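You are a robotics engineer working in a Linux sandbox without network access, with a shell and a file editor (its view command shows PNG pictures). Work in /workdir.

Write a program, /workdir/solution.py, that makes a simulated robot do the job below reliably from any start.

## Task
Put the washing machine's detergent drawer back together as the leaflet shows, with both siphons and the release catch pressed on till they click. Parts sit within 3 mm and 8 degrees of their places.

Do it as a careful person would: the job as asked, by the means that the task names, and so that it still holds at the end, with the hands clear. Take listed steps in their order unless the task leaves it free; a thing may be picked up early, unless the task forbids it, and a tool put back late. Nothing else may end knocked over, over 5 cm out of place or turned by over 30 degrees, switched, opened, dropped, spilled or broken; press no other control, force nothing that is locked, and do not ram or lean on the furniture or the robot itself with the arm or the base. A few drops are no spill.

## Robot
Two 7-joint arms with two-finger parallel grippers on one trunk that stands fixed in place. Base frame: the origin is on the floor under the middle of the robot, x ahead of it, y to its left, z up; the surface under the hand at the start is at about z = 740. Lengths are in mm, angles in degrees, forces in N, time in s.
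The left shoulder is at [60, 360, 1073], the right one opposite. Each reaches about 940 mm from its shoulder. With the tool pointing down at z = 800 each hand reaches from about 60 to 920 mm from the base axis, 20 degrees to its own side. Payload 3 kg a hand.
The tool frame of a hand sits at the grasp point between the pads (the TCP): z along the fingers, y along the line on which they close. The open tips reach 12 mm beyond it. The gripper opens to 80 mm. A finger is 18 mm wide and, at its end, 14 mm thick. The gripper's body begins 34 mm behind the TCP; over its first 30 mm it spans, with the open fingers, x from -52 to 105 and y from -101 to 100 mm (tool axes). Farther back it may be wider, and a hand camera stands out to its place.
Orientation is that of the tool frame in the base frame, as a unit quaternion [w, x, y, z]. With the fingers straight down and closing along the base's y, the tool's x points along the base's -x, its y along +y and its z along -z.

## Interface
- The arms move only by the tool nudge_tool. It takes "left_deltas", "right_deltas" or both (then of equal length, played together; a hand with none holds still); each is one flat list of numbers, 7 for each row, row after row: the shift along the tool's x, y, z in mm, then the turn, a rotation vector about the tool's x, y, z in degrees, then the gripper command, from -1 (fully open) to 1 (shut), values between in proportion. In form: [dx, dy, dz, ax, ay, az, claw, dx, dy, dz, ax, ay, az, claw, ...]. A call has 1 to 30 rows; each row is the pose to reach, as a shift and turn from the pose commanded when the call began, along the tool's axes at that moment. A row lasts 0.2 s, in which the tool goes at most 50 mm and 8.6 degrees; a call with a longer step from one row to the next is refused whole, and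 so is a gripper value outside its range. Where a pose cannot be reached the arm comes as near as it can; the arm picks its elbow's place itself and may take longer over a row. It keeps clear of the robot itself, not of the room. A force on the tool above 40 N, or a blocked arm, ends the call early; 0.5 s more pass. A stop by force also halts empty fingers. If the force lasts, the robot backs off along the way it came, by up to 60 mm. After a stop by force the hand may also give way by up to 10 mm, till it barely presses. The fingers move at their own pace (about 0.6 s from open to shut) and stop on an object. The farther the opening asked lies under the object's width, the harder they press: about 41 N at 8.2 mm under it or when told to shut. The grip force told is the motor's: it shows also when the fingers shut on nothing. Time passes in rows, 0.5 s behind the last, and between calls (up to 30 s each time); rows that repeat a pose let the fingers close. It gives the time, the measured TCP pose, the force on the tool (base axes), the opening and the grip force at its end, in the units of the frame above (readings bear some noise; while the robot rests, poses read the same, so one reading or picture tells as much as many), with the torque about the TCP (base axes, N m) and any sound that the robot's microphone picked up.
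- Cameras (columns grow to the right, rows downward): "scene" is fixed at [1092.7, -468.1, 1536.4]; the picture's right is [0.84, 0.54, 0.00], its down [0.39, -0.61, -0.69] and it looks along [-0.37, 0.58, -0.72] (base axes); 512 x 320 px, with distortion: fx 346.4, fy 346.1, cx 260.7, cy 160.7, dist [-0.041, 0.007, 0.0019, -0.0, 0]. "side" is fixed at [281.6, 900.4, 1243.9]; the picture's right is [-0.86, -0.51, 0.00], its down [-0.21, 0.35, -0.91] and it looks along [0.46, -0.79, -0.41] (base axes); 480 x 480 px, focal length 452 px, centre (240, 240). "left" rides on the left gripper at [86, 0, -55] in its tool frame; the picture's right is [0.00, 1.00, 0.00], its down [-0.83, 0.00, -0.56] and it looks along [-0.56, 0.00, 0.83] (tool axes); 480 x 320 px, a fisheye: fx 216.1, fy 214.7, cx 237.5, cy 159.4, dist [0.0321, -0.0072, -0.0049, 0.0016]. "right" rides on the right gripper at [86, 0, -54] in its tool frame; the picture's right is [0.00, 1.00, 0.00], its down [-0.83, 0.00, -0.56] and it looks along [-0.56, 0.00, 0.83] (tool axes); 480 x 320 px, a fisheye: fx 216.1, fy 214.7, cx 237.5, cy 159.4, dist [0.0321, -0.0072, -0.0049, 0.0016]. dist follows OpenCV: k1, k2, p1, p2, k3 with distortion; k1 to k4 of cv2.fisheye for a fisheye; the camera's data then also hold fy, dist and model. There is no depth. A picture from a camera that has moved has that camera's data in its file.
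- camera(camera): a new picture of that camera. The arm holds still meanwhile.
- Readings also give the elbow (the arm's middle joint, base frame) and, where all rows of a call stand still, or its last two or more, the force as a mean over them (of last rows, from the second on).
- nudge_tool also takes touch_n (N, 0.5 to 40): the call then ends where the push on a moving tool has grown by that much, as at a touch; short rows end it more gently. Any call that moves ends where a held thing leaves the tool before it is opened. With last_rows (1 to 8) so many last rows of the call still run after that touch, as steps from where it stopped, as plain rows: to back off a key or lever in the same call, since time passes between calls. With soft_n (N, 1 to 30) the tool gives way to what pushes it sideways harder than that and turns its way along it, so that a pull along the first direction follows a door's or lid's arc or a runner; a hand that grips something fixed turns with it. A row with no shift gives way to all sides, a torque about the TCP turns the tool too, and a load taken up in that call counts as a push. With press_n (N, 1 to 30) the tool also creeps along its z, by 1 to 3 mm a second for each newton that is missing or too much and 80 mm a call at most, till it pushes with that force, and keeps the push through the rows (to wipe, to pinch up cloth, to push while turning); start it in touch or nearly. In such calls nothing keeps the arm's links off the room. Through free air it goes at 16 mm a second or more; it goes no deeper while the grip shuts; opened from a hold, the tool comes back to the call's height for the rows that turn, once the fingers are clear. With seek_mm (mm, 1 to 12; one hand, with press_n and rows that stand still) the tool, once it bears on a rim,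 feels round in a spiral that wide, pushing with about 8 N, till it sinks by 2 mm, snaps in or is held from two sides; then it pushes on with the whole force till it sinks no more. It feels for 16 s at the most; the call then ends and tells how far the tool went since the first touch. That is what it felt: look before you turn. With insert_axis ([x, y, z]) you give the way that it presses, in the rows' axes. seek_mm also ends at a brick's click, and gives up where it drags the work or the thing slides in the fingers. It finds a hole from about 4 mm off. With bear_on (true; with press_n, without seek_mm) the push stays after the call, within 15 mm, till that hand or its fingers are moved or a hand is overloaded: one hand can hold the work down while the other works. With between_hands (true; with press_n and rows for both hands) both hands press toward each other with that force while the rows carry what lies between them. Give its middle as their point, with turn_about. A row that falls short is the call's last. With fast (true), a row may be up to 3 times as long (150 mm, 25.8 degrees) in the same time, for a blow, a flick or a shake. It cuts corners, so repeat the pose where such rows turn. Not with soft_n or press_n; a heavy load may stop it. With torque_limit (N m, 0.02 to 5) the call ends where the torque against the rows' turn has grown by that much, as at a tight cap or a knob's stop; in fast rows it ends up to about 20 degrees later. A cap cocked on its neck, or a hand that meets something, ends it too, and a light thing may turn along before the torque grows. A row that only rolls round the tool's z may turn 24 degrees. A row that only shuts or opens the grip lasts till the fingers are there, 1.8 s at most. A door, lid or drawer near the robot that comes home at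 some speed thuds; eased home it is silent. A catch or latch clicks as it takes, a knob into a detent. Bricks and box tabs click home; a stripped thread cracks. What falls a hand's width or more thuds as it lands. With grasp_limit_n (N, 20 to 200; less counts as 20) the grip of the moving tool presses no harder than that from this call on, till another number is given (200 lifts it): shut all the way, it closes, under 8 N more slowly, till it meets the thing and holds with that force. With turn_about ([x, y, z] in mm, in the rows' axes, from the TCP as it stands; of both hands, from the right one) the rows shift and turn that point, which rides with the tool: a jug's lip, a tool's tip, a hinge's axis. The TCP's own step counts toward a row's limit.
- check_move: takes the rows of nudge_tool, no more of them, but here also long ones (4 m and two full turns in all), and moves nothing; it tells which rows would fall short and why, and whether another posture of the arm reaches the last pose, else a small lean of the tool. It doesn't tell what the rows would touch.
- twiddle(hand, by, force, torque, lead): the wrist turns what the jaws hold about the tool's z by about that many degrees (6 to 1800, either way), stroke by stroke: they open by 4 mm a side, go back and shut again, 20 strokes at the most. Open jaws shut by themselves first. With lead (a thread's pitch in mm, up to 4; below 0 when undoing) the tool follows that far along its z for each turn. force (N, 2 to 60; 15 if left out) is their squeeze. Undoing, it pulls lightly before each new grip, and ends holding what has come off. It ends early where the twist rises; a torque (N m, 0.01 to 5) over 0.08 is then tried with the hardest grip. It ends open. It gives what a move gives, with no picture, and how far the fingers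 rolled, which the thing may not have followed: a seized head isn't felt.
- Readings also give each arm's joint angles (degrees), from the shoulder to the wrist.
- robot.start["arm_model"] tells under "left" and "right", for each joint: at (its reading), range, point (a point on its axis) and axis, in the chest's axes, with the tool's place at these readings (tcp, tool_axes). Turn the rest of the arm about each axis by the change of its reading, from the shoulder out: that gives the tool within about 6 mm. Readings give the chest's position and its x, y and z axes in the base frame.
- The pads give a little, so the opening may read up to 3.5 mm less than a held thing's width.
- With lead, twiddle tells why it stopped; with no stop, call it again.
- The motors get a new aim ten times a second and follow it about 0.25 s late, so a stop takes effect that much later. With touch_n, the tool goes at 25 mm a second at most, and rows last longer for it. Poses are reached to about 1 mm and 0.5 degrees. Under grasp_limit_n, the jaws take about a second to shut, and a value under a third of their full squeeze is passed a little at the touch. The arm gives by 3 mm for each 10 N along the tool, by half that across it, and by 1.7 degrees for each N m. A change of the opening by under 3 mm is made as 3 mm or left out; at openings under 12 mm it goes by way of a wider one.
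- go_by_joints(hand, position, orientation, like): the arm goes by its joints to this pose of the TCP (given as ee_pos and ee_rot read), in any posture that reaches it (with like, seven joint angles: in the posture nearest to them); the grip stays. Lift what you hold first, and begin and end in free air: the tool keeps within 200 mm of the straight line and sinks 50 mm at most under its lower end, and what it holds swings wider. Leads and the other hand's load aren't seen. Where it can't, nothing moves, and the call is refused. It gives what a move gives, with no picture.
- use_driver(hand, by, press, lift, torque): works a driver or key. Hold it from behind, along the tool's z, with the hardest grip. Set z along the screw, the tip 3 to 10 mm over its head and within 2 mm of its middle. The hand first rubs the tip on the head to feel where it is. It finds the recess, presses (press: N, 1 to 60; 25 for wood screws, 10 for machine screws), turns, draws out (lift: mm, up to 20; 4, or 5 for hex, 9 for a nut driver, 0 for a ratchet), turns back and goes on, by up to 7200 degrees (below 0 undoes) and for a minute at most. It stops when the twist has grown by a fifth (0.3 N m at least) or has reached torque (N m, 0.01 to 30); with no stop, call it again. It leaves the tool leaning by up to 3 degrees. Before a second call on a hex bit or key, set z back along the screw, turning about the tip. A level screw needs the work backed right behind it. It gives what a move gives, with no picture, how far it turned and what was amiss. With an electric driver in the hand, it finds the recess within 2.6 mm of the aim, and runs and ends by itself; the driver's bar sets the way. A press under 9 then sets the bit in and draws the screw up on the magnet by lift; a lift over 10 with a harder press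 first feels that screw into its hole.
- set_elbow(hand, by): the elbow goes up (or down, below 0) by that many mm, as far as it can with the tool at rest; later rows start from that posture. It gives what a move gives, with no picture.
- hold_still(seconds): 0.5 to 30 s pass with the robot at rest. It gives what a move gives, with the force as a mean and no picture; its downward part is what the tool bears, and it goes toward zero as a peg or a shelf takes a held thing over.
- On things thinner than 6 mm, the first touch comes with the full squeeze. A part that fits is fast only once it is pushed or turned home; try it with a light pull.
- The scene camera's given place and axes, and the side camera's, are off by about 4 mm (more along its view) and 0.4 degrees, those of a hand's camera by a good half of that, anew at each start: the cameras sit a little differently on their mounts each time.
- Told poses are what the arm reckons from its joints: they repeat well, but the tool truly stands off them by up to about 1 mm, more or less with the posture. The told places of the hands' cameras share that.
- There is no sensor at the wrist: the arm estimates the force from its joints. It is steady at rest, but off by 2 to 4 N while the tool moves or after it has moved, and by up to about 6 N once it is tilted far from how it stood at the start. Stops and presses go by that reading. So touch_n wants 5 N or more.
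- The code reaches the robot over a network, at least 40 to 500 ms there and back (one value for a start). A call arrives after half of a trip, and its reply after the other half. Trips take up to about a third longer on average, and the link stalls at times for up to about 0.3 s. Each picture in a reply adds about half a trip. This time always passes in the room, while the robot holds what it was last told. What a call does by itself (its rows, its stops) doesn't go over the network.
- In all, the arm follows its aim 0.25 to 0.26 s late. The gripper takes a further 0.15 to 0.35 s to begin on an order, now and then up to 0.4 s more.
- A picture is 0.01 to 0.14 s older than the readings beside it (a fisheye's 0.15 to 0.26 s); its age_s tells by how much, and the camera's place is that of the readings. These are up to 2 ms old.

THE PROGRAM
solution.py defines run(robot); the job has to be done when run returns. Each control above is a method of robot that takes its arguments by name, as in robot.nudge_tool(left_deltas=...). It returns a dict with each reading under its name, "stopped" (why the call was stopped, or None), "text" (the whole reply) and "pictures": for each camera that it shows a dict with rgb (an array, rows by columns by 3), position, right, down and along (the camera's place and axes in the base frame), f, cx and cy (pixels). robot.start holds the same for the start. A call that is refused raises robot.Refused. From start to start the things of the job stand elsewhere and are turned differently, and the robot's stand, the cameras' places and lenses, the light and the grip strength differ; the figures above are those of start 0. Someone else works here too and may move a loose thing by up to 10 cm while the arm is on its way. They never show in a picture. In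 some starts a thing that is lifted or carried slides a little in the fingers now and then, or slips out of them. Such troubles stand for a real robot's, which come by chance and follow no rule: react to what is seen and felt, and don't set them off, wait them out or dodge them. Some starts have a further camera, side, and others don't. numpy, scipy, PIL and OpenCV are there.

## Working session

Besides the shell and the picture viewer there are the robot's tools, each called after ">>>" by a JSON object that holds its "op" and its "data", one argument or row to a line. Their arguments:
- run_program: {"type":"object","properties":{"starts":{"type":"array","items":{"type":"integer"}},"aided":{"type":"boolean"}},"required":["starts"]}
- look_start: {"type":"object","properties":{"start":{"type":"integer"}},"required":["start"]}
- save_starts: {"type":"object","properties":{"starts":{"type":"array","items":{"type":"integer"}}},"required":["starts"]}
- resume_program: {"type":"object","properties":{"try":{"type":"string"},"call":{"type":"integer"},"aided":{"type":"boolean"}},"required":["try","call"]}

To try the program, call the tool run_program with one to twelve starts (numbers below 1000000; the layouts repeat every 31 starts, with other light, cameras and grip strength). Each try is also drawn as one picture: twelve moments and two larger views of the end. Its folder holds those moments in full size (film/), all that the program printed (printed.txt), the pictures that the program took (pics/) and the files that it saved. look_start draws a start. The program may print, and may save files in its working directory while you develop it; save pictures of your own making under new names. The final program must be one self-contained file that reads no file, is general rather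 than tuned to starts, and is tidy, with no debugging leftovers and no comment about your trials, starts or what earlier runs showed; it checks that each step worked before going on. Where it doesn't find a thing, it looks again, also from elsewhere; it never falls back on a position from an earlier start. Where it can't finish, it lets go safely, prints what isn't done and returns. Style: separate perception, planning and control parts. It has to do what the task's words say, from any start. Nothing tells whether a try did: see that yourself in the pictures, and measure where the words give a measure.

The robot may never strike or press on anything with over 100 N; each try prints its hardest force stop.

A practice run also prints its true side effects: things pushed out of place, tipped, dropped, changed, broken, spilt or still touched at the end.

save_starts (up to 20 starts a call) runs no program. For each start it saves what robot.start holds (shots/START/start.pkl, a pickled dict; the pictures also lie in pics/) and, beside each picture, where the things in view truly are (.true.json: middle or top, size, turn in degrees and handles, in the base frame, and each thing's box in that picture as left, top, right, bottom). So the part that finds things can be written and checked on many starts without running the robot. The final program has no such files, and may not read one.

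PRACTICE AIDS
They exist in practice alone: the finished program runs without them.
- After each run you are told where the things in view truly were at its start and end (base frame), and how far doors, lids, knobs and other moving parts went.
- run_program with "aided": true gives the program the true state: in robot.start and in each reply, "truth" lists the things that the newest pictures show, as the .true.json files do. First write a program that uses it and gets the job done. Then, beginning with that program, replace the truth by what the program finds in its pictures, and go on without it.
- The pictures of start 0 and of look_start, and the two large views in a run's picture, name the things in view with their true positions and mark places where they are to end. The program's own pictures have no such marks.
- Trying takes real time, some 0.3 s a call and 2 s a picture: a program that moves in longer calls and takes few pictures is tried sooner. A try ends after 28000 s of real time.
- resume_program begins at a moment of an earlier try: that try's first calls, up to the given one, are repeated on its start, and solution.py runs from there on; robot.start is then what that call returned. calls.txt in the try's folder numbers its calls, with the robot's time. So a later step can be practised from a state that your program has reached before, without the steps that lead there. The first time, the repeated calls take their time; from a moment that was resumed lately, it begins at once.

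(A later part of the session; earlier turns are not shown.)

```bash
cd /workdir && cat src/50_rig.py src/60_job.py
```

```text
# ======================================================================================
# Control
# ======================================================================================

class Rig:
    """The arms, the grippers and the hand cameras."""

    def __init__(self, robot):
        self.robot, self.reading = robot, robot.start
        chest = frame(np.transpose(robot.start["chest axes"]), robot.start["chest position"])
        self.arms = {hand: Arm(robot.start["arm_model"][hand], chest) for hand in HANDS}
        self.cameras = {hand: Camera(inverse(self.tool(hand)) @ told_pose(robot.start["pictures"][hand])) for hand in HANDS}
        self.aims = {hand: self.tool(hand) for hand in HANDS}
        self.asked = {hand: WIDEST for hand in HANDS}
        self.clicks = 0

    def tool(self, hand):
        w, x, y, z = self.reading[f"{hand}_ee_rot"]
        return frame(Rotation.from_quat([x, y, z, w]).as_matrix(), self.reading[f"{hand}_ee_pos"])

    def joints(self, hand):
        return np.array(self.reading[f"{hand}_joint angles"])

    def opening(self, hand):
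        return self.reading[f"{hand}_opening"]

    def force(self, hand):
        return np.array(self.reading[f"{hand}_contact_force"])

    def limbs(self, hand):
        """The hand and the links of one arm, as solids."""
        return [(gripper(self.opening(hand)), self.tool(hand)), *self.arms[hand].solids(self.joints(hand))]

    def _note(self, reply):
        self.reading = reply
        self.clicks += any(sound in str(reply.get("heard")) for sound in ("snap", "click"))
        return reply["stopped"]

    def play(self, hand, poses, **options):
        """Aims at the poses one after the other, one a row. Returns why it was stopped, if it was."""
        poses, claw = list(poses), 1 - 2 * self.asked[hand] / WIDEST
        while poses:
            back = inverse(self.aims[hand])
            rows = list(itertools.takewhile(lambda row: np.linalg.norm(row[3:]) < 160, (untwist(back @ p) for p in poses[:30])))
            deltas = [float(value) for row in rows for value in (*row, claw)]
            stop = self._note(self.robot.nudge_tool(**{f"{hand}_deltas": deltas}, **options))
            self.aims[hand], poses = self.tool(hand) if stop else poses[len(rows) - 1], poses[len(rows):]
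            if stop:
                return stop
        return None

    def follow(self, hand, legs, speed, **options):
        """Moves through free air at speed (mm/s), coming to rest at the end of each leg of poses."""
        astray = np.any(np.greater(apart(self.aims[hand], self.tool(hand)), (2.5, 1.2)))
        self.aims[hand] = between(self.aims[hand], self.tool(hand), 1 if astray else 0.4)
        rows = [self.aims[hand]]
        for leg in legs:
            path = [rows[-1], *leg]
            steps = np.array([untwist(inverse(a) @ b) for a, b in zip(path, path[1:])])
            lengths = np.maximum(np.linalg.norm(steps[:, :3], axis=1) / (0.2 * speed),
                                 np.linalg.norm(steps[:, 3:], axis=1) / min(7.5, 0.08 * speed))
            marks = np.r_[0, np.cumsum(lengths + 1e-6)]
            pace = np.r_[0.3, 0.7, np.ones(max(int(marks[-1]) - 1, 0)), 0.7, 0.3] if marks[-1] > 0.5 else np.ones(1)
            places = np.interp(np.cumsum(pace) / pace.sum() * marks[-1], marks, np.arange(len(path)))
            index = np.minimum(places.astype(int), len(steps) - 1)
            rows += [path[i] @ twist(steps[i] * (place - i)) for i, place in zip(index, places)]
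        return self.play(hand, rows[1:], **options)

    def lift(self, hand, height, speed, **options):
        """Raises the aim by height, or lowers it; this also works while the tool bears on something."""
        count = int(np.ceil(abs(height) / (0.2 * speed) + 1e-6))
        return self.play(hand, [raised(self.aims[hand], height * k / count) for k in range(1, count + 1)], **options)

    def settle(self, hand, goal, tip, tolerance=0.25):
        """Corrects the aim till the point tip, in the tool's frame, is where the pose goal has it."""
        for _ in range(6):
            error = untwist(inverse(self.tool(hand) @ shift(tip)) @ goal @ shift(tip))
            if np.linalg.norm((goal[:3, :3] @ error[:3])[:2]) < tolerance and np.linalg.norm(error[3:]) < 2 * tolerance:
                break
            self.play(hand, [self.aims[hand] @ shift(tip) @ twist(0.7 * np.clip(error, -4, 4)) @ shift(-tip)] * 2)

    def seek(self, hand, width):
        """Feels around under a light downward push till the held thing sinks. Returns how far it sank."""
        before = self.tool(hand)
        self.play(hand, [self.aims[hand]] * 3, press_n=8, seek_mm=width, insert_axis=(-Z @ before[:3, :3]).tolist())
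        self.aims[hand] = self.tool(hand)
        return before[2, 3] - self.tool(hand)[2, 3]

    def swing(self, hand, goal, joints):
        """Goes to the goal by the joints, ending in that posture. Returns why it was stopped or refused, if it was."""
        x, y, z, w = Rotation.from_matrix(goal[:3, :3]).as_quat().tolist()
        try:
            stop = self._note(self.robot.go_by_joints(hand=hand, position=goal[:3, 3].tolist(), orientation=[w, x, y, z],
                                                      like=joints.tolist()))
        except self.robot.Refused as refusal:
            LAST.append(refusal)
            return "refused"
        self.aims[hand] = self.tool(hand) if stop else goal
        return stop

    def grip(self, hand, opening):
        self.asked[hand] = float(np.clip(opening, 0, WIDEST))
        self.play(hand, [self.aims[hand]] * 3)

    def rest(self, seconds=0.5):
        self._note(self.robot.hold_still(seconds=seconds))

    def look(self, hand):
        picture = self.robot.camera(camera=hand)["pictures"][hand]
        return View(picture, self.cameras[hand], self.limbs(hand)[:1] + self.limbs(opposite(hand)))


def alike(thing, pose, distance, angle):
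    """Whether a thing is within that distance and angle of a pose."""
    return np.all(np.less(apart(pose @ shift(thing.shape.middle), thing.pose @ shift(thing.shape.middle)), (distance, angle)))


class Job:
    """Finds the things, brings the shell within reach of both hands and fits the parts one after the other."""
    HOVER = 45.0
    ATTEMPTS = 14
    SURVEY = ((700, 380, 65), (730, 230, 0), (690, 80, -65), (480, 100, 0))

    def __init__(self, robot):
        self.rig, self.scene = Rig(robot), Scene()
        self.planner = Planner(self.rig, self.scene)
        self.hold, self.last_seen, self.trouble = None, {}, None

    # Moving

    def move(self, hand, legs, speed, **options):
        """Follows legs of poses through what should be free air."""
        self.heed(hand, self.rig.follow(hand, legs, speed, **options))

    def heed(self, hand, stop):
        self.check_hold()
        if stop and "out of reach" not in stop:
            self.planner.shunned[hand].append(self.rig.tool(hand))
            raise Setback(f"the {hand} hand was stopped: {stop}")

    def holds(self, hand):
        return self.hold is not None and self.hold.hand == hand

    def reach(self, hand, goal, opening=WIDEST):
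        """Takes the first clear route to the goal that the robot accepts; empty fingers go to the opening on the way.

        Returns whether there was such a route."""
        rig, hold = self.rig, self.hold if self.holds(hand) else None
        opening, speed = (opening, 220) if hold is None else (0, 80 if hold.thing is self.scene.shell else 160)
        if max(apart(rig.tool(hand), goal)) < 2 and opening == rig.asked[hand]:
            return True
        for path, joints in self.planner.routes(hand, goal, opening, hold):
            if max(apart(rig.tool(hand), path[0])) > 2:
                self.move(hand, [path[:1]], speed)
            if opening != rig.asked[hand]:
                rig.grip(hand, opening)
            if joints is None:
                self.move(hand, [path[1:], [goal]], speed)
                return True
            stop = rig.swing(hand, path[-1], joints)
            if stop != "refused":
                self.heed(hand, stop)
                self.move(hand, [[goal]], speed)
                return True
        return False

    def travel(self, hand, goal, opening=WIDEST):
        """Goes to the goal; if there is no way, it tries again with the other hand out of the way."""
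        if self.reach(hand, goal, opening):
            return
        if not self.holds(opposite(hand)):
            self.reach(opposite(hand), Planner.PARKING[opposite(hand)])
        if not self.holds(hand) and self.rig.tool(hand)[2, 3] < TABLE + 200:
            self.move(hand, [[self.planner.retreat(hand, self.HOVER)]], 80)
        if not self.reach(hand, goal, opening):
            self.planner.shunned[hand].append(goal)
            raise Setback(f"there is no clear way for the {hand} hand")

    def park(self, hand):
        self.travel(hand, Planner.PARKING[hand])

    def check_hold(self):
        """Notes where the held thing is now, or that the fingers have lost it."""
        if self.hold:
            hold = self.hold
            self.scene.put(hold.thing, self.rig.tool(hold.hand) @ hold.grasp)
            if self.rig.opening(hold.hand) < hold.width / 2:
                self.hold = None
                self.lose(hold.thing)
                raise Setback(f"the {hold.thing.name} slipped out of the fingers")

    def release(self):
        hold, self.hold = self.hold, None
        self.rig.grip(hold.hand, hold.width + 2 * PLAY - 2)
        self.move(hold.hand, [[self.planner.retreat(hold.hand, self.HOVER)]], 80)

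    # Looking

    def survey(self):
        """Pictures of the whole table from the hands that are free."""
        views, free = [], [hand for hand in HANDS if not self.holds(hand)]
        for hand in reversed(free):
            self.park(hand)
        for hand in free:
            side = 1 if hand == "left" else -1
            views.append(self.rig.look(hand))
            for x, y, yaw in self.SURVEY:
                self.travel(hand, shift(x, side * y, 1010) @ turn(Z, -side * yaw) @ DOWN)
                views.append(self.rig.look(hand))
            self.park(hand)
        return views

    def peek(self, hand, points, distances, elevations, solids, dislike):
        """Takes the hand's camera to the best viewpoint for the points; dislike adds a cost for each eye."""
        remote = (distances[0] + 50, distances[-1] + 50, distances[-1] + 150), (30, 45, 60, 75), (0, -35, 35)
        for options in ((distances, elevations, (0,)), remote):
            tools, eyes, costs = self.planner.viewpoints(hand, points, *options, solids)
            if any(self.reach(hand, tools[k]) for k in lowest(costs + dislike(eyes), 8)):
                return
        raise Setback(f"the {hand} camera finds no viewpoint")

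    def look_around(self, place, radius, distances, elevations, count):
        """Pictures of a place from different sides."""
        hand, views = self.free_hand(place), []
        for _ in range(count):
            self.peek(hand, place + radius * circle(6), distances, elevations, self.scene.solids(),
                      lambda eyes: sum(7 * (unit(eyes - place) @ unit(view.eye - place)).clip(0) ** 6 for view in views))
            views.append(self.rig.look(hand))
        return views

    def free_hand(self, place):
        if self.hold:
            return opposite(self.hold.hand)
        hand = min(HANDS, key=lambda hand: np.linalg.norm(place - self.rig.arms[hand].shoulder))
        self.park(opposite(hand))
        return hand

    def lose(self, thing):
        self.last_seen[thing] = thing.middle
        self.scene.put(thing, None)

    def find(self, thing):
        """Looks for a lost thing: from two sides where it was last, then all over the table."""
        if thing in self.last_seen:
            place = np.r_[self.last_seen.pop(thing)[:2], TABLE + 20]
            if self.recognise(thing, self.look_around(place, 60, (280, 340), (56, 70), 2), place):
                return
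        if not self.recognise(thing, self.survey()):
            raise Setback(f"the {thing.name} is not to be seen")

    def recognise(self, thing, views, centre=None):
        """Finds a thing in the views, or by a closer look at what they show. Returns whether it was found."""
        scene = self.scene
        for other in scene.things:
            loose = other not in (*scene.seated, self.hold and self.hold.thing) and other.pose is not None
            if loose and scene.doubts(other, views) and not scene.locate(other, views, other.middle):
                self.lose(other)
        if thing not in scene.parts:
            return scene.locate(thing, views, centre)
        distances = thing.shape.radius + np.array([145, 185, 235])
        return any(scene.scrutinise(thing, self.look_around(place, 12, distances, (42, 56, 70), 3), place)
                   for place in scene.sightings(thing, views, centre))

    def confirm(self, thing, view):
        """Makes sure that a thing lies as believed, give or take a little."""
        before = thing.pose
        if not self.scene.track(thing, view):
            self.lose(thing)
            raise Setback(f"the {thing.name} is not where it was")
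        if not alike(thing, before, 8, 12):
            raise Setback(f"the {thing.name} lies otherwise than it seemed")

    def inspect(self, part):
        """Looks closely at a part till it is clear which way round it lies."""
        hand, eyes_before = self.free_hand(part.middle), []
        while part.facing < 0.7 and len(eyes_before) < 3:
            axis = part.pose[:3, 2]
            self.peek(hand, part.middle + part.shape.radius * circle(4) / 2, (170, 210, 270), (30, 42, 56, 70), self.scene.solids(part),
                      lambda eyes: -5 * np.abs(unit(eyes - part.middle) @ axis)
                      + sum(4 * np.exp(-np.linalg.norm(eyes - eye, axis=1) / 100) for eye in eyes_before))
            view = self.rig.look(hand)
            eyes_before.append(view.eye)
            if not self.scene.track(part, view):
                self.lose(part)
                raise Setback(f"the {part.name} is not where it was")

    # Handling

    def pick(self, thing):
        rig = self.rig
        choice = self.planner.choose_grasp(thing)
        if choice is None:
            return self.pick(self.planner.blocker(thing))
        hold, thing.pose, skew = choice
        hand, tool = hold.hand, inverse(hold.grasp) @ skew
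        self.park(opposite(hand))
        self.travel(hand, raised(thing.pose @ tool, self.HOVER), self.planner.opening(hold, thing.pose @ tool, skew))
        for last_time in (False, True):
            self.confirm(thing, rig.look(hand))
            self.move(hand, [[raised(thing.pose @ tool, self.HOVER - 10)]], 60)
            self.move(hand, [[thing.pose @ tool]], 25, touch_n=12)
            before = thing.pose
            if last_time or (self.scene.track(thing, rig.look(hand)) and alike(thing, before, 4, 8)):
                break
            self.move(hand, [[raised(rig.aims[hand], self.HOVER)]], 60)
            if not alike(thing, before, 30, 30):
                raise Setback(f"the {thing.name} lies otherwise than it seemed")
        rig.settle(hand, thing.pose @ tool, np.zeros(3), 0.7)
        if not self.take(hold, skew):
            self.lose(thing)
            raise Setback(f"the fingers missed the {thing.name}")

    def take(self, hold, skew=np.eye(4)):
        """Shuts the fingers on a thing. Returns whether they hold it as planned; if not, they open again."""
        rig, before = self.rig, self.rig.asked[hold.hand]
        rig.grip(hold.hand, 0)
        if not max(hold.width - 3.8, hold.width / 2) < rig.opening(hold.hand) < hold.width + 2.5:
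            rig.grip(hold.hand, before)
            return False
        between_pads = inverse(hold.grasp)[:3, 3]
        hold.grasp = frame(skew[:3, :3]) @ inverse(rig.tool(hold.hand)) @ hold.thing.pose
        hold.grasp[1, 3] -= apply(hold.grasp, between_pads)[1]
        self.hold = hold
        return True

    def hand_over(self, pose, taker):
        rig, giver, part = self.rig, self.hold, taker.thing
        tool, back = inverse(taker.grasp), shift(0, 0, -70)
        self.park(taker.hand)
        self.travel(giver.hand, pose @ inverse(giver.grasp))
        self.scene.gauge(giver, rig.tool(giver.hand), [rig.look(giver.hand)])
        if not alike(part, pose, 12, 12):
            raise Setback(f"the {part.name} has slid in the fingers")
        self.travel(taker.hand, part.pose @ tool @ back, taker.width + 2 * PLAY)
        self.move(taker.hand, [[part.pose @ tool @ shift(0, 0, -25)]], 60)
        try:
            self.move(taker.hand, [[part.pose @ tool]], 25, touch_n=12)
            rig.settle(taker.hand, part.pose @ tool, np.zeros(3), 0.7)
            if self.take(taker):
                rig.grip(giver.hand, giver.width + 2 * PLAY - 2)
        finally:
            idle = giver.hand if self.hold is taker else taker.hand
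            rig.follow(idle, [[rig.aims[idle] @ back], [rig.aims[idle] @ back @ back]], 60)
        self.check_hold()

    def put_down(self, pose):
        rig, hold = self.rig, self.hold
        hand, thing, height = hold.hand, hold.thing, 5 if hold.thing is self.scene.shell else 18
        self.travel(hand, raised(pose, height) @ inverse(hold.grasp))
        self.scene.gauge(hold, rig.tool(hand), [rig.look(hand)])
        self.move(hand, [[raised(pose, 4) @ inverse(hold.grasp)]], 25)
        stop = rig.lift(hand, -6, 10)
        for _ in range(6):
            if stop or self.lag(hand) > 2.5:
                break
            stop = rig.lift(hand, -2.5, 12)
        self.relax(hand)
        self.check_hold()
        self.scene.put(thing, pose)
        self.release()
        self.confirm(thing, rig.look(hand))

    def lag(self, hand):
        """How far the tool is held up above its aim."""
        return self.rig.tool(hand)[2, 3] - self.rig.aims[hand][2, 3]

    def relax(self, hand):
        if self.lag(hand) > 1:
            self.rig.lift(hand, self.lag(hand) - 0.5, 20)

    def line_up(self, seat, height):
        """Measures the held part and the shell from both hands, then sets the part at a height over its seat."""
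        rig, hold, scene = self.rig, self.hold, self.scene
        if not scene.gauge(hold, rig.tool(hold.hand), [rig.look(hold.hand), rig.look(opposite(hold.hand))]):
            self.move(hold.hand, [[raised(rig.tool(hold.hand), 80)]], 80)
            self.lose(scene.shell)
            raise Setback(f"the shell and the {hold.thing.name} don't show clearly")
        goal = scene.shell.pose @ shift(0, 0, height) @ seat @ inverse(hold.grasp)
        if apart(rig.tool(hold.hand), goal)[1] > 20:
            raise Setback(f"the {hold.thing.name} is not in the fingers as it seemed")
        self.move(hold.hand, [[raised(goal, max(0, rig.tool(hold.hand)[2, 3] - goal[2, 3]))], [goal]], 20)
        return goal

    def enter(self, seat):
        """Gets the held part's lower end into its guides."""
        rig, hold = self.rig, self.hold
        self.line_up(seat, hold.thing.entry + 6)
        for width in (2, 3, 3):
            goal = self.line_up(seat, hold.thing.entry + 2.5)
            rig.settle(hold.hand, goal, hold.grasp[:3, 3])
            free = self.lag(hold.hand)
            rig.lift(hold.hand, -8, 7)
            self.check_hold()
            if self.lag(hold.hand) - free < 2:
                return
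            self.relax(hold.hand)
            sunk = rig.seek(hold.hand, width)
            self.check_hold()
            if sunk > 3:
                return
            rig.lift(hold.hand, 7, 20)
        raise Setback(f"the {hold.thing.name} does not enter its guides")

    def push_home(self, seat, clicks):
        """Slides the entered part down, and presses till it stops, or till more clicks than so many have been heard."""
        rig, hold = self.rig, self.hold
        hand, idle = hold.hand, rig.force(hold.hand)[2]

        def height():
            return (inverse(self.scene.shell.pose @ seat) @ rig.tool(hand) @ hold.grasp)[2, 3]
        stop = rig.lift(hand, -height() - 1, 18)
        while not stop and rig.clicks == clicks and self.lag(hand) < (15 if hold.thing.clicks else 3 if height() < 1.5 else 9):
            stop = rig.lift(hand, -2.5, 12) or rig.force(hand)[2] - min(idle, 0) > 31
        self.relax(hand)
        self.check_hold()
        LAST.append(height())
        return rig.clicks > clicks if hold.thing.clicks else height() < 2.5

    def insert(self, pose):
        rig, hold, scene = self.rig, self.hold, self.scene
        part, hand, seat = hold.thing, hold.hand, inverse(scene.shell.pose) @ pose
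        self.park(opposite(hand))
        self.travel(hand, raised(pose, part.entry + 18) @ inverse(hold.grasp))
        points = apply(part.pose, part.shape.edges[:: len(part.shape.edges) // 40, :3])
        own = unit((rig.tool(hand) @ rig.cameras[hand].told)[:3, 3] - part.middle)
        self.peek(opposite(hand), points - 15 * Z, (190, 230, 280, 340), (28, 40, 52), scene.solids(part),
                  lambda eyes: 5 * (unit((eyes - part.middle)[:, :2]) @ unit(own[:2])) ** 2)
        clicks = rig.clicks
        try:
            self.enter(seat)
        except Setback:
            if self.hold:
                rig.lift(hand, 20, 20)
            raise
        felt = self.push_home(seat, clicks)
        self.release()
        misfit = scene.misfit(part, seat, [rig.look(hand), rig.look(opposite(hand))])
        seen = misfit and misfit[0] < (4 if felt else 2) and misfit[1] < 6
        if felt if part.clicks else seen:
            scene.seated[part] = seat
            scene.put(scene.shell, scene.shell.pose)
        elif misfit is None:
            self.lose(part)
        self.park(opposite(hand))

    # The job

    def advance(self, thing):
        """Takes the next step with a thing: finds it, picks it up, or takes it to its next place."""
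        for _ in self.scene.things:
            lost = [other for other in (self.scene.shell, *self.last_seen, thing) if other.pose is None]
            if not lost:
                break
            self.find(lost[0])
        if not self.hold:
            if thing.reversal is not None and thing.facing < 0.7:
                self.inspect(thing)
            self.pick(thing)
        way = self.planner.choose_way(self.hold)
        if way.taker:
            self.hand_over(way.pose, way.taker)
        elif way.home:
            self.insert(way.pose)
        else:
            self.put_down(way.pose)

    def shell_is_placed(self):
        return self.scene.shell.pose is not None and not self.hold and not self.planner.worth_moving_shell()

    def withdraw(self):
        """Sets down what is still held and takes both hands away."""
        if self.hold:
            self.put_down(self.planner.choose_way(self.hold, aside=True).pose)
        for hand in HANDS:
            self.park(hand)

    def clear(self):
        return not self.hold and all(apart(self.rig.tool(hand), Planner.PARKING[hand])[0] < 10 for hand in HANDS)

    def persist(self, step, done, attempts=ATTEMPTS):
        """Repeats a step till it has done its work. Returns whether it has."""
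        for _ in range(attempts):
            if done():
                break
            try:
                step()
            except Setback as setback:
                self.trouble = setback
        return done()

    def run(self):
        scene = self.scene
        if self.persist(lambda: scene.chart(self.survey()), lambda: scene.leaflet.pose is not None, 3):
            self.persist(lambda: self.advance(scene.shell), self.shell_is_placed, 8)
            for part in scene.parts:
                if not self.persist(lambda: self.advance(part), lambda: part in scene.seated):
                    break
        missing = ", ".join(part.name for part in scene.parts if part not in scene.seated)
        print(f"Not fitted: {missing}. The last setback: {self.trouble}." if missing else "The drawer is put together.")
        if not self.persist(self.withdraw, self.clear, 4):
            print(f"The hands could not be taken away: {self.trouble}.")


def run(robot):
    Job(robot).run()
```

```bash
cd /workdir && cat mk.sh lg dev/drop.py dev/hooks.py dev/dbg.py dev/lib.py dev/pl.py dev/gu.py dev/sub.py; ls runs | tail -15
```

```text
#!/bin/bash
cd /workdir; cat src/[0-9]*.py dev/dbg.py dev/hooks.py > solution.py
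if [ -n "$1" ]; then echo "DROP='$1'; SEED=${2:-0}" >> solution.py; cat dev/drop.py >> solution.py; fi
cd tmp; python -c "exec(open('../solution.py').read())" && echo built
#!/bin/bash
# lg RUN [from] [to]: the log without the calls
grep -v "^  \[" /workdir/runs/$1/log.txt | sed 's/  */ /g; s/ [0-9.]*s$//' | cut -c1-${W:-230} | sed -n "${2:-1},${3:-9999}p"

# ---- drops for testing the recovery ----
_reach=Job.reach; _DROPPED=set(); _RNG=None
def _reach2(self,hand,goal,opening=WIDEST):
    global _RNG
    rig,hold=self.rig,self.hold
    if _RNG is None: _RNG=np.random.default_rng(int(abs(rig.robot.start['pictures']['left']['rgb'].astype(int).sum()))+SEED)
    if hold and hold.hand==hand and hold.thing.name not in _DROPPED and hold.thing.name in DROP:
        _DROPPED.add(hold.thing.name)
        r=next(self.planner.routes(hand,goal,0,hold),None)
        if r:
            path=r[0]; u=_RNG.random(); k=0 if u<0.4 else int(len(path)*(u-0.4)/0.6*(1 if u>0.8 else 0.5))
            if k==0: self.move(hand,[[raised(rig.tool(hand),_RNG.uniform(50,100))]],160)
            else: self.move(hand,[path[:1],path[1:k+1]],160)
            log('## DROP',hold.thing.name,_fmt(hold.thing.pose))
            rig.asked[hand]=hold.width+6
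            rig.follow(hand,[[shift(*_RNG.normal(0,25,2),10)@rig.aims[hand]]],50)
            rig.grip(hand,hold.width+30); rig.grip(hand,0); self.check_hold()
    return _reach(self,hand,goal,opening)
Job.reach=_reach2
_persist=Job.persist
def _persist2(self,step,done,attempts=9):
    thing=self.scene.due
    if _persist(self,step,done,attempts) or attempts!=9: return done()
    log('## GAVE UP',thing.name); print('GAVE UP',thing.name,self.trouble)
    _persist(self,self.withdraw,self.clear,2)
    self.scene.parts=[p for p in self.scene.parts if p is not thing]; self.last_seen.pop(thing,0)
    return True
Job.persist=_persist2
def _fmt(x):
    if isinstance(x,Guess): return f'<{x.evidence:.0f} c{x.contrast:.2f} e{x.edges:.2f}>'
    if isinstance(x,Thing): return x.name
    if isinstance(x,Way): return f'Way({x.cost:.1f} {_fmt(x.pose)} {x.home} {_fmt(x.taker)})'
    if isinstance(x,Hold): return f'Hold({x.hand} {x.thing.name} w{x.width})'
    if isinstance(x,np.ndarray) and x.shape==(4,4): return f'[{x[0,3]:.1f} {x[1,3]:.1f} {x[2,3]:.1f} y{heading(x[:3,0]):.1f} t{np.degrees(np.arccos(np.clip(x[2,2],-1,1))):.1f}]'
    if isinstance(x,(list,tuple)): return '('+' '.join(_fmt(y) for y in x)+')'
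    if isinstance(x,View): return f'v{getattr(x,"n","")}'
    if isinstance(x,(float,np.floating)): return f'{x:.2f}'
    if callable(x): return 'f'
    return str(x)
def _err(th):
    T=_ROBOT.truth.get(NAMES.get(th.name))
    if T is None or th.pose is None: return ''
    return f' err {th.middle-T["centre"]} tilt {T["tilt"]}'
_C=[0]
def _state(job): return dict(poses={t.name:t.pose for t in [*job.scene.things,job.scene.leaflet]},facing={t.name:t.facing for t in job.scene.things},seated={t.name:s for t,s in job.scene.seated.items()},low=job.scene.low,high=job.scene.high,mounts={h:dict(c.mount.__dict__) for h,c in job.rig.cameras.items()},tints={h:c.table_tints for h,c in job.rig.cameras.items()},hold=job.hold and (job.hold.hand,job.hold.thing.name,job.hold.grasp,job.hold.width),asked=job.rig.asked)
def _wrap(cls,name,before=False):
    f=getattr(cls,name)
    def g(self,*a,**k):
        if before: log(f'== {name}',_fmt(a))
        t=_tm.process_time(); LAST.clear()
        if cls is Scene and name!='chart':
            def enc(x): return ('T',x.name) if isinstance(x,Thing) else ('H',x.hand,x.thing.name,x.grasp,x.width) if isinstance(x,Hold) else ('V',x.n,[(gripper,l[1]) and l[1] for l in x.limbs]) if isinstance(x,View) else ('L',[enc(y) for y in x]) if isinstance(x,list) else ('X',x)
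            _pk.dump(dict(name=name,args=[enc(x) for x in a],state=_state(_JOB)),open(f'call_{_N[0]-1:03d}_{name}_{_C[0]:03d}.pkl','wb')); _C[0]+=1
        try: r=f(self,*a,**k)
        except Setback as e:
            if name=='advance': log('!! SETBACK',e)
            raise
        th=next((x.thing if isinstance(x,Hold) else x for x in a if isinstance(x,(Thing,Hold))),None)
        if not before or name=='push_home': log(f'-- {name}',_fmt(a[:3]) if cls is not Scene else _fmt([x for x in a if not isinstance(x,np.ndarray)]),'->',_fmt(r),_fmt(LAST) if LAST else '',(_fmt(th.pose)+_err(th)) if th and cls is Scene else '',f'{_tm.process_time()-t:.1f}s')
        return r
    setattr(cls,name,g)
for n in ('locate','track','gauge','misfit','scrutinise','doubts','sightings'): _wrap(Scene,n)
for n in ('choose_grasp','choose_way','blocker'): _wrap(Planner,n)
for n in ('advance','pick','put_down','insert','find','inspect','push_home','line_up','hand_over'): _wrap(Job,n,True)
_look=Rig.look
def _look2(self,h):
    v=_look(self,h); v.n=_N[0]-1; return v
Rig.look=_look2
_run=run
def run(robot):
    global _ROBOT,_JOB
    _ROBOT=_Spy(robot); job=_JOB=Job(_ROBOT)
    _adv=job.advance
    def adv(th):
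        _pk.dump(_state(job),open(f'state_{_ROBOT.n:04d}.pkl','wb'))
        if not hasattr(job,'told'): job.told=1; log('mounts',[c.mount.base[:3,3] for c in job.rig.cameras.values()],[c.mount.delta for c in job.rig.cameras.values()],'room',job.scene.low,job.scene.high,_fmt(job.scene.leaflet.pose),*[t.name+_err(t)+'\n' for t in job.scene.things])
        _adv(th)
    job.advance=adv
    try: job.run()
    finally: log('cpu',_tm.process_time(),'wall',_tm.time()-_T0)


# ---- development aids ----
import pickle as _pk, time as _tm
_LOG=open('log.txt','w'); _N=[0]; _T0=_tm.time()
def log(*a):
    print(*a,file=_LOG,flush=True)
class _Spy:
    def __init__(s,r): s.r=r; s.start=r.start; s.Refused=r.Refused; s.n=0; s.last=r.start; s.truth={}; s.see(r.start)
    def see(s,rep):
        for t in rep.get('truth',[]): s.truth[t['name']]=t
    def __getattr__(s,name):
        def f(**k):
            try: rep=getattr(s.r,name)(**k)
            except s.Refused as e: log('!! REFUSED',name,e); raise
            s.n+=1; s.see(rep)
            if name=='camera':
                d=dict(s.last); d.update(rep); d.pop('arm_model',None); d['cam']=k['camera']; d['call']=s.n
                _pk.dump(d,open(f'snap_{_N[0]:03d}_.pkl','wb')); log(f'  [{s.n}] snap {_N[0]} {k["camera"]}'); _N[0]+=1
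            elif name=='check_move': log(f'  [{s.n}] check',rep['text'][:160])
            else:
                s.last=rep; h=k.get('hand') or ('left' if 'left_deltas' in k else 'right' if 'right_deltas' in k else getattr(s,'h','left')); s.h=h
                extra=[l for l in rep['text'].split('\n') if not l.startswith(('t:','left_','right_','chest','left joints','right joints'))]
                log(f'  [{s.n}] t={rep["t"]} {name[:5]} {h[0]} n={len(k.get(h+"_deltas",[]))//7}',{a:np.round(b).tolist() if a=='like' else b for a,b in k.items() if 'deltas' not in a and a not in('hand','position','orientation')} or '',rep[h+'_ee_pos'],'F',rep[h+'_contact_force'],'o',rep[h+'_opening'],'q',[round(x) for x in rep[h+'_joint angles']],*extra)
            return rep
        return f
np.set_printoptions(suppress=True,precision=2,linewidth=170)
def tpose(t):
    n=t['name']; P=shift(t['centre'][0],t['centre'][1],t['foot_top_z'][0])@turn(Z,t['yaw'])
    if 'shell' in n: return SHELL,P@shift(6,0,0),np.eye(4)
    if 'cover' in n: return COVER,P,np.eye(4)
    if 'siphon' in n: return SIPHON,P,shift(14.5,0,9.5)@turn(Y,-90)
    if 'panel' in n: return PANEL,P@shift(1.5,0,0),np.eye(4)
    return {'release catch':CATCH,'liquid gate':PLATE,'fluff sieve':PLATE,'tab basket':BASKET,'slotted block':BLOCK}[n],P,np.eye(4)
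NAMES={'shell':'detergent drawer shell','blue siphon':'blue siphon','green siphon':'green siphon','cover':'siphon cover','release catch':'release catch','sieve':'fluff sieve','gate':'liquid gate','basket':'tab basket','front panel':'front panel','block':'slotted block'}
import glob,pickle,sys,os
os.environ.setdefault('OPENBLAS_NUM_THREADS','1')
sys.path+=['/workdir','/workdir/dev']
_src=''.join(open(f).read() for f in sorted(glob.glob('/workdir/src/[0-9]*.py')))
open('/workdir/tmp/all.py','w').write(_src)
exec(compile(_src,'/workdir/tmp/all.py','exec'))
from sheet import sheet
def toolpose(d,h):
    q=d[h+'_ee_rot']; return frame(Rotation.from_quat([q[1],q[2],q[3],q[0]]).as_matrix(),d[h+'_ee_pos'])
CAM=frame(np.array([[0,1,0],[-0.8267,0,-0.5625],[-0.5625,0,0.8267]]).T,(86,0,-54.5))
def newmounts(): return {'left':Camera(frame(CAM[:3,:3],(84.96,-1.74,-55.76))),'right':Camera(frame(CAM[:3,:3],(85.43,-0.25,-53.68)))}
def load(run,tag='',mounts=None):
    mounts=mounts or newmounts(); V=[]
    for f in sorted(glob.glob(f'/workdir/runs/{run}*/snap_*{tag}*.pkl')):
        d=pickle.load(open(f,'rb')); h=d['cam']
        v=View(d['pictures'][h],mounts[h],[(gripper(d[k+'_opening']),toolpose(d,k)) for k in('left','right')]); v.data=d; v.hand=h; V.append(v)
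    return V
def virt(v,t,half,n,items=(),others=(),gamma=0.8,up=Z):
    t=np.asarray(t,float); c=v.pose[:3,3]; a=unit(t-c); ex=unit(np.cross(a,up)); ey=np.cross(a,ex)
    hw,hh=half if isinstance(half,tuple) else (half,half); res=2*hw/n
    u,w=np.meshgrid(np.arange(-hw,hw,res),np.arange(-hh,hh,res))
    px=v.project(t+u[...,None]*ex+w[...,None]*ey)[0].astype(np.float32)
    im=cv2.remap(v.rgb[...,::-1].copy(),px,None,cv2.INTER_CUBIC); im=(255*(im/255.)**gamma).astype(np.uint8)
    for k,(shape,pose) in enumerate(items):
        p=apply(pose,shape.outline(apply(inverse(pose),c))[0]); p=p[v.sees(p,[*others,*(x for j,x in enumerate(items) if j!=k)])]
        q=(p-c)/((p-c)@a)[:,None]*np.linalg.norm(t-c)
        for x,y in zip((q@ex+hw)/res,(q@ey+hh)/res): cv2.circle(im,(int(round(x*4)),int(round(y*4))),4,[(0,0,255),(255,0,255),(0,255,0)][k%3],-1,cv2.LINE_AA,2)
    return im
def save(name,ims,cols,labels=None): cv2.imwrite(f'/workdir/tmp/{name}.png',sheet(ims,cols,labels if labels is not None else list(range(len(ims)))))
def dims(bodyviews,span=2,others=()):
    """linear solve for face offsets; bodyviews: list of (Unknown, views)"""
    sh=bodyviews[0][0].shape; nb=len(sh.boxes); n=6*nb+7*len(sh.cylinders)
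    A=np.eye(n)/3**2; b=np.zeros(n)
    for body,views in bodyviews:
      for v in views:
        t=edge_terms(body,v,others,span)
        if t is None: continue
        off,cl,jb,_,idx,_=t; E=sh.edges[idx]; m=jb[:,:3]@body.tail[:3,:3]; J=np.zeros((len(off),n))
        for i,e in enumerate(E):
            o=int(e[13])
            if o<0: continue
            if o<nb:
                for nn in (e[6:9],e[9:12]):
                    ax=int(np.abs(nn).argmax()); J[i,6*o+2*ax+(nn[ax]>0)]=m[i,ax]
            else:
                k=6*nb+7*(o-nb); J[i,k:k+2]=m[i,:2]
                if not e[6:9].any(): J[i,k+2]=np.linalg.norm(m[i])
                else:
                    J[i,k+3+(e[8]>0)]=m[i,2]; c=sh.cylinders[o-nb]; rad=unit(np.r_[e[:2]-c[:2],0])
                    J[i,k+2 if rad@e[9:12]>0 else k+5+(e[8]>0)]=m[i]@rad
        w=cl/(1+(off/(0.5*span))**2)**2; A+=(J.T*w)@J; b+=(J.T*w)@off
    x=np.linalg.solve(A,b); s=np.sqrt(np.diag(np.linalg.inv(A)))
    f=lambda v,k: f'{v+x[k]:7.1f}'+(' ' if s[k]<.3 else '~' if s[k]<1 else '?')
    for o,bx in enumerate(sh.boxes): print('box',o,*[f(bx[k],6*o+k) for k in range(6)],'  d',np.round(x[6*o:6*o+6],1))
    for o,c in enumerate(sh.cylinders): print('cyl',o,*[f(c[k],6*nb+7*o+k) for k in range(7)])
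np.set_printoptions(suppress=True,precision=2,linewidth=170)
_d=open('/workdir/dev/dbg.py').read(); exec(_d[_d.index('def tpose'):])
from truth import truth
def startviews(i):
    d=pickle.load(open(f'/workdir/shots/{i}/start.pkl','rb')); m=newmounts(); V=[]
    for h in ('left','right'):
        v=View(d['pictures'][h],m[h],[(gripper(d[k+'_opening']),toolpose(d,k)) for k in('left','right')]); v.data=d; v.hand=h; V.append(v)
    return V
class FakeRobot:
    def __init__(s,i): s.start=pickle.load(open(f'/workdir/shots/{i%31}/start.pkl','rb'))
def snap(run,n,cams):
    d=pickle.load(open(glob.glob(f'/workdir/runs/{run}/snap_{n:03d}_*.pkl')[0],'rb')); h=d['cam']
    v=View(d['pictures'][h],cams[h],[(gripper(d[k+'_opening']),toolpose(d,k)) for k in('left','right')]); v.data=d; v.hand=h; v.n=n; return v
def state(run,n):
    """scene and cameras as they were at the last advance before snap n"""
    call=pickle.load(open(glob.glob(f'/workdir/runs/{run}/snap_{n:03d}_*.pkl')[0],'rb'))['call']
    fs=sorted(glob.glob(f'/workdir/runs/{run}/state_*.pkl')); f=[x for x in fs if int(x[-8:-4])<call][-1]
    return unstate(pickle.load(open(f,'rb')))
def unstate(s):
    sc=_SC; cams=newmounts()
    for t in [*sc.things,sc.leaflet]: t.pose=s['poses'][t.name]
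    for t in sc.things: t.facing=s['facing'][t.name]
    sc.by={t.name:t for t in sc.things}; sc.seated={sc.by[k]:v for k,v in s['seated'].items()}; sc.low,sc.high=s['low'],s['high']
    for h in cams: cams[h].mount.__dict__.update(s['mounts'][h]); cams[h].told=cams[h].mount.tail; cams[h].table_tints=list(s['tints'][h])
    sc.hold=s['hold']
    return sc,cams
_SC=Scene()
def recall(f):
    '''scene, method name and arguments of a recorded perception call'''
    c=pickle.load(open(f,'rb')); sc,cams=unstate(c['state']); run=f.split('/')[-2]; links=[l[2] for l in _ARM.links]
    def dec(x):
        if x[0]=='T': return sc.by[x[1]]
        if x[0]=='H': return Hold(x[1],sc.by[x[2]],x[3],x[4])
        if x[0]=='L': return [dec(y) for y in x[1]]
        if x[0]=='V':
            v=snap(run,x[1],cams); d=v.data; v.limbs=list(zip([gripper(d[v.hand+'_opening']),gripper(d[opposite(v.hand)+'_opening']),*links],x[2])); v.truth={t['name']:t for t in d.get('truth',[])}; return v
        return x[1]
    return sc,c['name'],[dec(x) for x in c['args']]
def calls(run,name='',n=None): return sorted(glob.glob(f'/workdir/runs/{run}/call_{"*" if n is None else "%03d"%n}_{name}*.pkl'))
_ARM=Rig(FakeRobot(0)).arms['left']
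NAMES={'shell':'detergent drawer shell','blue siphon':'blue siphon','green siphon':'green siphon','cover':'siphon cover','release catch':'release catch','sieve':'fluff sieve','gate':'liquid gate','basket':'tab basket','front panel':'front panel','block':'slotted block'}
def over(v,items,others=(),k=2):
    im=cv2.resize(v.rgb[...,::-1],None,fx=k,fy=k,interpolation=cv2.INTER_CUBIC)
    for j,(shape,pose) in enumerate(items):
        p=apply(pose,shape.outline(apply(inverse(pose),v.eye))[0]); p=p[v.sees(p,others)]
        for x,y in (v.project(p)[0]+.5)*k-.5: cv2.circle(im,(int(round(x*4)),int(round(y*4))),4,[(0,0,255),(0,255,0),(255,0,255)][j%3],-1,cv2.LINE_AA,2)
    return im
def charted(r):
    c=pickle.load(open('/workdir/tmp/charts.pkl','rb'))[r]; V=load(r)[:len(c['own'])]; sc=Scene()
    for v,o,m in zip(V,c['own'],c['mount']): v.own.delta=o; v.mount.delta=m
    for t in [*sc.things,sc.leaflet]: t.pose=c['poses'][t.name]
    sc.by={t.name:t for t in sc.things}; sc.low,sc.high=c['low'],c['high']
    return sc,V
RUNS=[f'011_start{i}' for i in range(31,42)]+['009_start19','009_start27','012_start34','012_start36','012_start51']
exec(open('/workdir/dev/lib.py').read())
import time
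def planner(run,k=-1):
    f=sorted(glob.glob(f'/workdir/runs/{run}/state_*.pkl'))[k]; sc,cams=unstate(pickle.load(open(f,'rb')))
    rig=Rig(FakeRobot(int(run.split('start')[1]))); rig.reading=dict(rig.reading); pl=Planner(rig,sc)
    for h in HANDS: place(rig,h,Planner.PARKING[h],80)
    return pl
def place(rig,h,P,o=None):
    q=rig.arms[h].solve(P[None])[0][0]; x,y,z,w=Rotation.from_matrix(P[:3,:3]).as_quat()
    rig.reading.update({h+'_ee_pos':P[:3,3].copy(),h+'_ee_rot':[w,x,y,z],h+'_joint angles':q})
    if o is not None: rig.reading[h+'_opening']=o
    return q
def plan_view(sc,extra=(),k=0.55):
    im=np.full((int(850*k),int(1400*k),3),255,np.uint8)
    px=lambda p: np.round(np.c_[(700-p[:,1])*k,(1150-p[:,0])*k]).astype(np.int32)
    cv2.rectangle(im,tuple(px(np.array([sc.low]))[0]),tuple(px(np.array([sc.high]))[0]),(200,220,240),-1)
    col={'pale':(120,120,120),'blue':(255,0,0),'green':(0,160,0),'sky':(255,200,100),'warm':(0,120,255),'purple':(160,0,160),'yellow':(0,200,220),'wood':(60,100,140),None:(0,0,0)}
    for s,p,t in [*sc.solids(),*extra]:
        for h in s.hulls: cv2.polylines(im,[cv2.convexHull(px(apply(p,h)))],True,col.get(t,(0,0,255)),1)
    for x in range(400,1101,100): cv2.putText(im,str(x),(0,int((1150-x)*k)),0,.35,(0,0,0))
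    return im
def why(pl,th,pose):
    g=th.grasps; ob=pl.obstacles(th); tools=(pose@np.array(th.twins)[:,None]@g.tools).reshape(-1,4,4); w=np.tile(g.widths,th.fold)
    a=np.isfinite(slant(tools,w)); b=a.copy(); b[a]=(hand_blocks(tools[a],w[a]).gaps(ob)-HAND_GAPS).min(1)>0
    out=f'{len(tools)} slant {a.sum()} free {b.sum()}'
    for h in HANDS:
        if b.any():
            q,r=pl.rig.arms[h].solve(tools[b]); c=pl.strain(h,tools[b],w[b],ob); out+=f' | {h} ik {r.sum()} ok {np.isfinite(c).sum()} min {c.min():.1f}'
    return out
if __name__=='__main__':
    ims=[]
    for r in sys.argv[1:]:
        pl=planner(r); sc=pl.scene; th=next(p for p in sc.parts if p not in sc.seated)
        print(r,th.name,th.middle,'leaflet',sc.leaflet.pose[:2,3],'\n  here',why(pl,th,th.pose),'\n  seat',why(pl,th,sc.shell.pose@th.seat)); ims.append(plan_view(sc))
    save('a',ims,min(2,len(ims)),sys.argv[1:])
exec(open('/workdir/dev/pl.py').read().split("if __name__")[0])
import re
def at_giveup(run,name):
    n=0
    for l in open(f'/workdir/runs/{run}/log.txt'):
        m=re.match(r'\s+\[(\d+)\]',l)
        if m: n=int(m[1])
        if l.startswith('## GAVE UP '+name): break
    fs=sorted(glob.glob(f'/workdir/runs/{run}/state_*.pkl')); k=max(i for i,x in enumerate(fs) if int(x[-8:-4])<=n)
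    pl=planner(run,k); sc=pl.scene; th=sc.by[name]; sc.parts=[th]+[p for p in catalogue_parts if p is not th]
    return pl,sc,th
catalogue_parts=list(_SC.parts)
def sub(p,*pairs):
    p='/workdir/src/'+p if '/' not in p else p
    s=open(p).read()
    for a,b in pairs:
        assert s.count(a)==1,(p,a,s.count(a))
        s=s.replace(a,b)
    open(p,'w').write(s)
016_start83
016_start84
016_start85
017_start86
017_start87
017_start88
017_start89
017_start90
017_start91
017_start92
017_start93
017_start94
017_start95
017_start96
017_start97
```

```bash
cd /workdir && cat dev/t41.py dev/t42.py dev/mc.py; ls dev
```

```text
exec(open('/workdir/dev/pl.py').read().split("if __name__")[0])
import re
def at_giveup(run,name):
    n=0
    for l in open(f'/workdir/runs/{run}/log.txt'):
        m=re.match(r'\s+\[(\d+)\]',l)
        if m: n=int(m[1])
        if l.startswith('## GAVE UP '+name): break
    fs=sorted(glob.glob(f'/workdir/runs/{run}/state_*.pkl')); k=max(i for i,x in enumerate(fs) if int(x[-8:-4])<=n)
    pl=planner(run,k); sc=pl.scene; th=sc.by[name]; sc.parts=[th]+[p for p in catalogue_parts if p is not th]
    return pl,sc,th
catalogue_parts=list(_SC.parts)
if __name__=='__main__':
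  ims=[]; labs=[]
  for run,name in [('017_start86','blue siphon'),('017_start90','green siphon'),('017_start93','blue siphon'),('017_start91','blue siphon'),('017_start87','sieve'),('017_start89','gate'),('017_start90','gate'),('016_start83','sieve'),('017_start89','release catch')]:
    pl,sc,th=at_giveup(run,name)
    print(run,name,th.middle,np.degrees(np.arccos(th.pose[2,2])).round(),'leaflet',sc.leaflet.pose[:2,3],'dist',[np.linalg.norm(th.middle[:2]-pl.rig.arms[h].shoulder[:2]).round() for h in HANDS],'\n  here',why(pl,th,th.pose))
    ims.append(plan_view(sc,[(th.shape,th.pose,'x')],0.36)); labs.append(run[-2:]+name)
  save('a',ims,3,labs)
exec(open('/workdir/dev/gu.py').read())
for run,name in [('017_start86','blue siphon'),('017_start90','green siphon'),('017_start93','blue siphon'),('017_start91','blue siphon'),('016_start83','sieve')]:
    pl,sc,th=at_giveup(run,name)
    for h in HANDS:
        arm=pl.rig.arms[h]
        if np.linalg.norm(th.middle[:2]-arm.shoulder[:2])>900: continue
        S,E,W=arm.points[[1,3,5]]; w=apply(inverse(arm.tool),W); L=np.linalg.norm(E-S)+np.linalg.norm(W-E)
        g=th.grasps; tools=(th.pose@np.array(th.twins)[:,None]@g.tools).reshape(-1,4,4); wd=np.tile(g.widths,th.fold)
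        a=np.isfinite(slant(tools,wd)); b=a.copy(); b[a]=(hand_blocks(tools[a],wd[a]).gaps(pl.obstacles(th))-HAND_GAPS).min(1)>0
        def need(T):
            s=np.einsum('nji,nj->ni',T[:,:3,:3],S-T[:,:3,3]); return np.hypot(np.hypot(s[:,0],s[:,1])-np.hypot(*w[:2]),s[:,2]-w[2])
        tl=np.degrees(np.arccos(-tools[:,2,2]))
        out=f'{run[-2:]} {h} L {L:.0f} w {w} '
        for lab,m in (('all',tl<80),('slant',a),('free',b)):
            n=need(tools[m]); k=n.argmin(); out+=f'| {lab} {n[k]:.0f} tilt {tl[m][k]:.0f} w{wd[m][k]:.0f} '
        print(out)
        k=np.flatnonzero(b)[np.argsort(need(tools[b]))[:2]]; q,r=arm.solve(tools[k],margin=1); print('   ',q.round(),r,np.linalg.norm(arm.forward(q)[:,:3,3]-tools[k][:,:3,3],axis=1))
print(arm.limits.T)
"""offline: can each part be brought home from each of its rests?"""
exec(open('/workdir/dev/pl.py').read().split("if __name__")[0])
def tilt(P): return np.degrees(np.arccos(np.clip(-P[2,2],-1,1)))
def restof(th): 
    d=[max((r@t)[2,:3]@th.pose[2,:3] for t in th.twins) for r in th.rests]; return int(np.argmax(d))
def solve(pl,part,n=6):
    sc=pl.scene; out=[]
    for k in range(n):
        for h in HANDS: place(pl.rig,h,Planner.PARKING[h],80)
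        th=part; c=pl.choose_grasp(th)
        if c is None:
            try: th=pl.blocker(part)
            except Setback: return False,out+['STUCK']
            c=pl.choose_grasp(th); out.append('['+th.name+']')
        hold,th.pose,skew=c; G=th.pose@inverse(hold.grasp); place(pl.rig,hold.hand,G,hold.width)
        try:
            way=pl.choose_way(hold)
            if way.taker:
                out.append(f'r{restof(th)}{hold.hand[0].upper()}w{hold.width:.0f}:{tilt(G):.0f}>{tilt(way.pose@inverse(hold.grasp)):.0f}'); hold=way.taker; G=way.pose@inverse(hold.grasp); way=pl.choose_way(hold)
            pose,home=way.pose,way.home
        except Setback: return False,out+['NOPLACE']
        r=restof(th); sc.put(th,pose); S=pose@inverse(hold.grasp)
        out.append(f'r{r}{hold.hand[0].upper()}w{hold.width:.0f}:{tilt(G):.0f}/{tilt(S):.0f}'+('' if np.allclose(skew,np.eye(4)) else f'skew{untwist(skew)[[0,3,5]].round()}'))
        if home: return True,out
    return False,out+['LOOP']
def fresh(run,part):
    pl=next(pl for pl in (planner(run,k) for k in range(1,9)) if all(t.pose is not None for t in pl.scene.things) and not pl.scene.hold and not pl.worth_moving_shell()); sc=pl.scene; sc.seated={}; part=sc.parts[part]
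    for p in sc.parts[:sc.parts.index(part)]: sc.seated[p]=p.seat
    sc.put(sc.shell,sc.shell.pose); return pl,part
if __name__=='__main__':
    rng=np.random.default_rng(int(sys.argv[1])); runs=[f'014_start{i}' for i in (62,63,65,66,67,69,72,70,71,73)]
    for k in map(int,sys.argv[2].split(',')):
        for r in range(len(_SC.parts[k].rests)) if len(sys.argv)<5 else map(int,sys.argv[4].split(',')):
            for i in range(int(sys.argv[3])):
                pl,part=fresh(rng.choice(runs),k); m=part.middle
                if r==0 and not part.stands: continue
                while True:
                    part.pose=shift(*(m[:2]+rng.normal(0,60,2)),TABLE)@turn(Z,rng.uniform(0,360))@part.rests[r]
                    if part.shape.blocks(part.pose[None]).gaps(pl.obstacles(part)).min()>0: break
                t=time.time(); p=part.middle[:2].round(); ok,out=solve(pl,part); print(part.name,r,p,'ok' if ok else 'FAIL',*out,f'{time.time()-t:.0f}s',flush=True)
base.py
cam.py
dbg.py
drop.py
drops.py
e1.py
e2.py
e3.py
e4.py
e5.py
gu.py
hooks.py
lay.py
lib.py
mc.py
mock.py
pl.py
rt.py
score.py
show.py
slips.py
stats.py
sub.py
t1.py
t10.py
t11.py
t12.py
t13.py
t14.py
t15.py
t16.py
t17.py
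t18.py
t19.py
t2.py
t20.py
t21.py
t22.py
t23.py
t24.py
t25.py
t26.py
t27.py
t28.py
t29.py
t3.py
t30.py
t31.py
t32.py
t33.py
t34.py
t35.py
t36.py
t37.py
t38.py
t39.py
t4.py
t40.py
t41.py
t42.py
t5.py
t6.py
t7.py
t8.py
t9.py
truth.py
v.py
```

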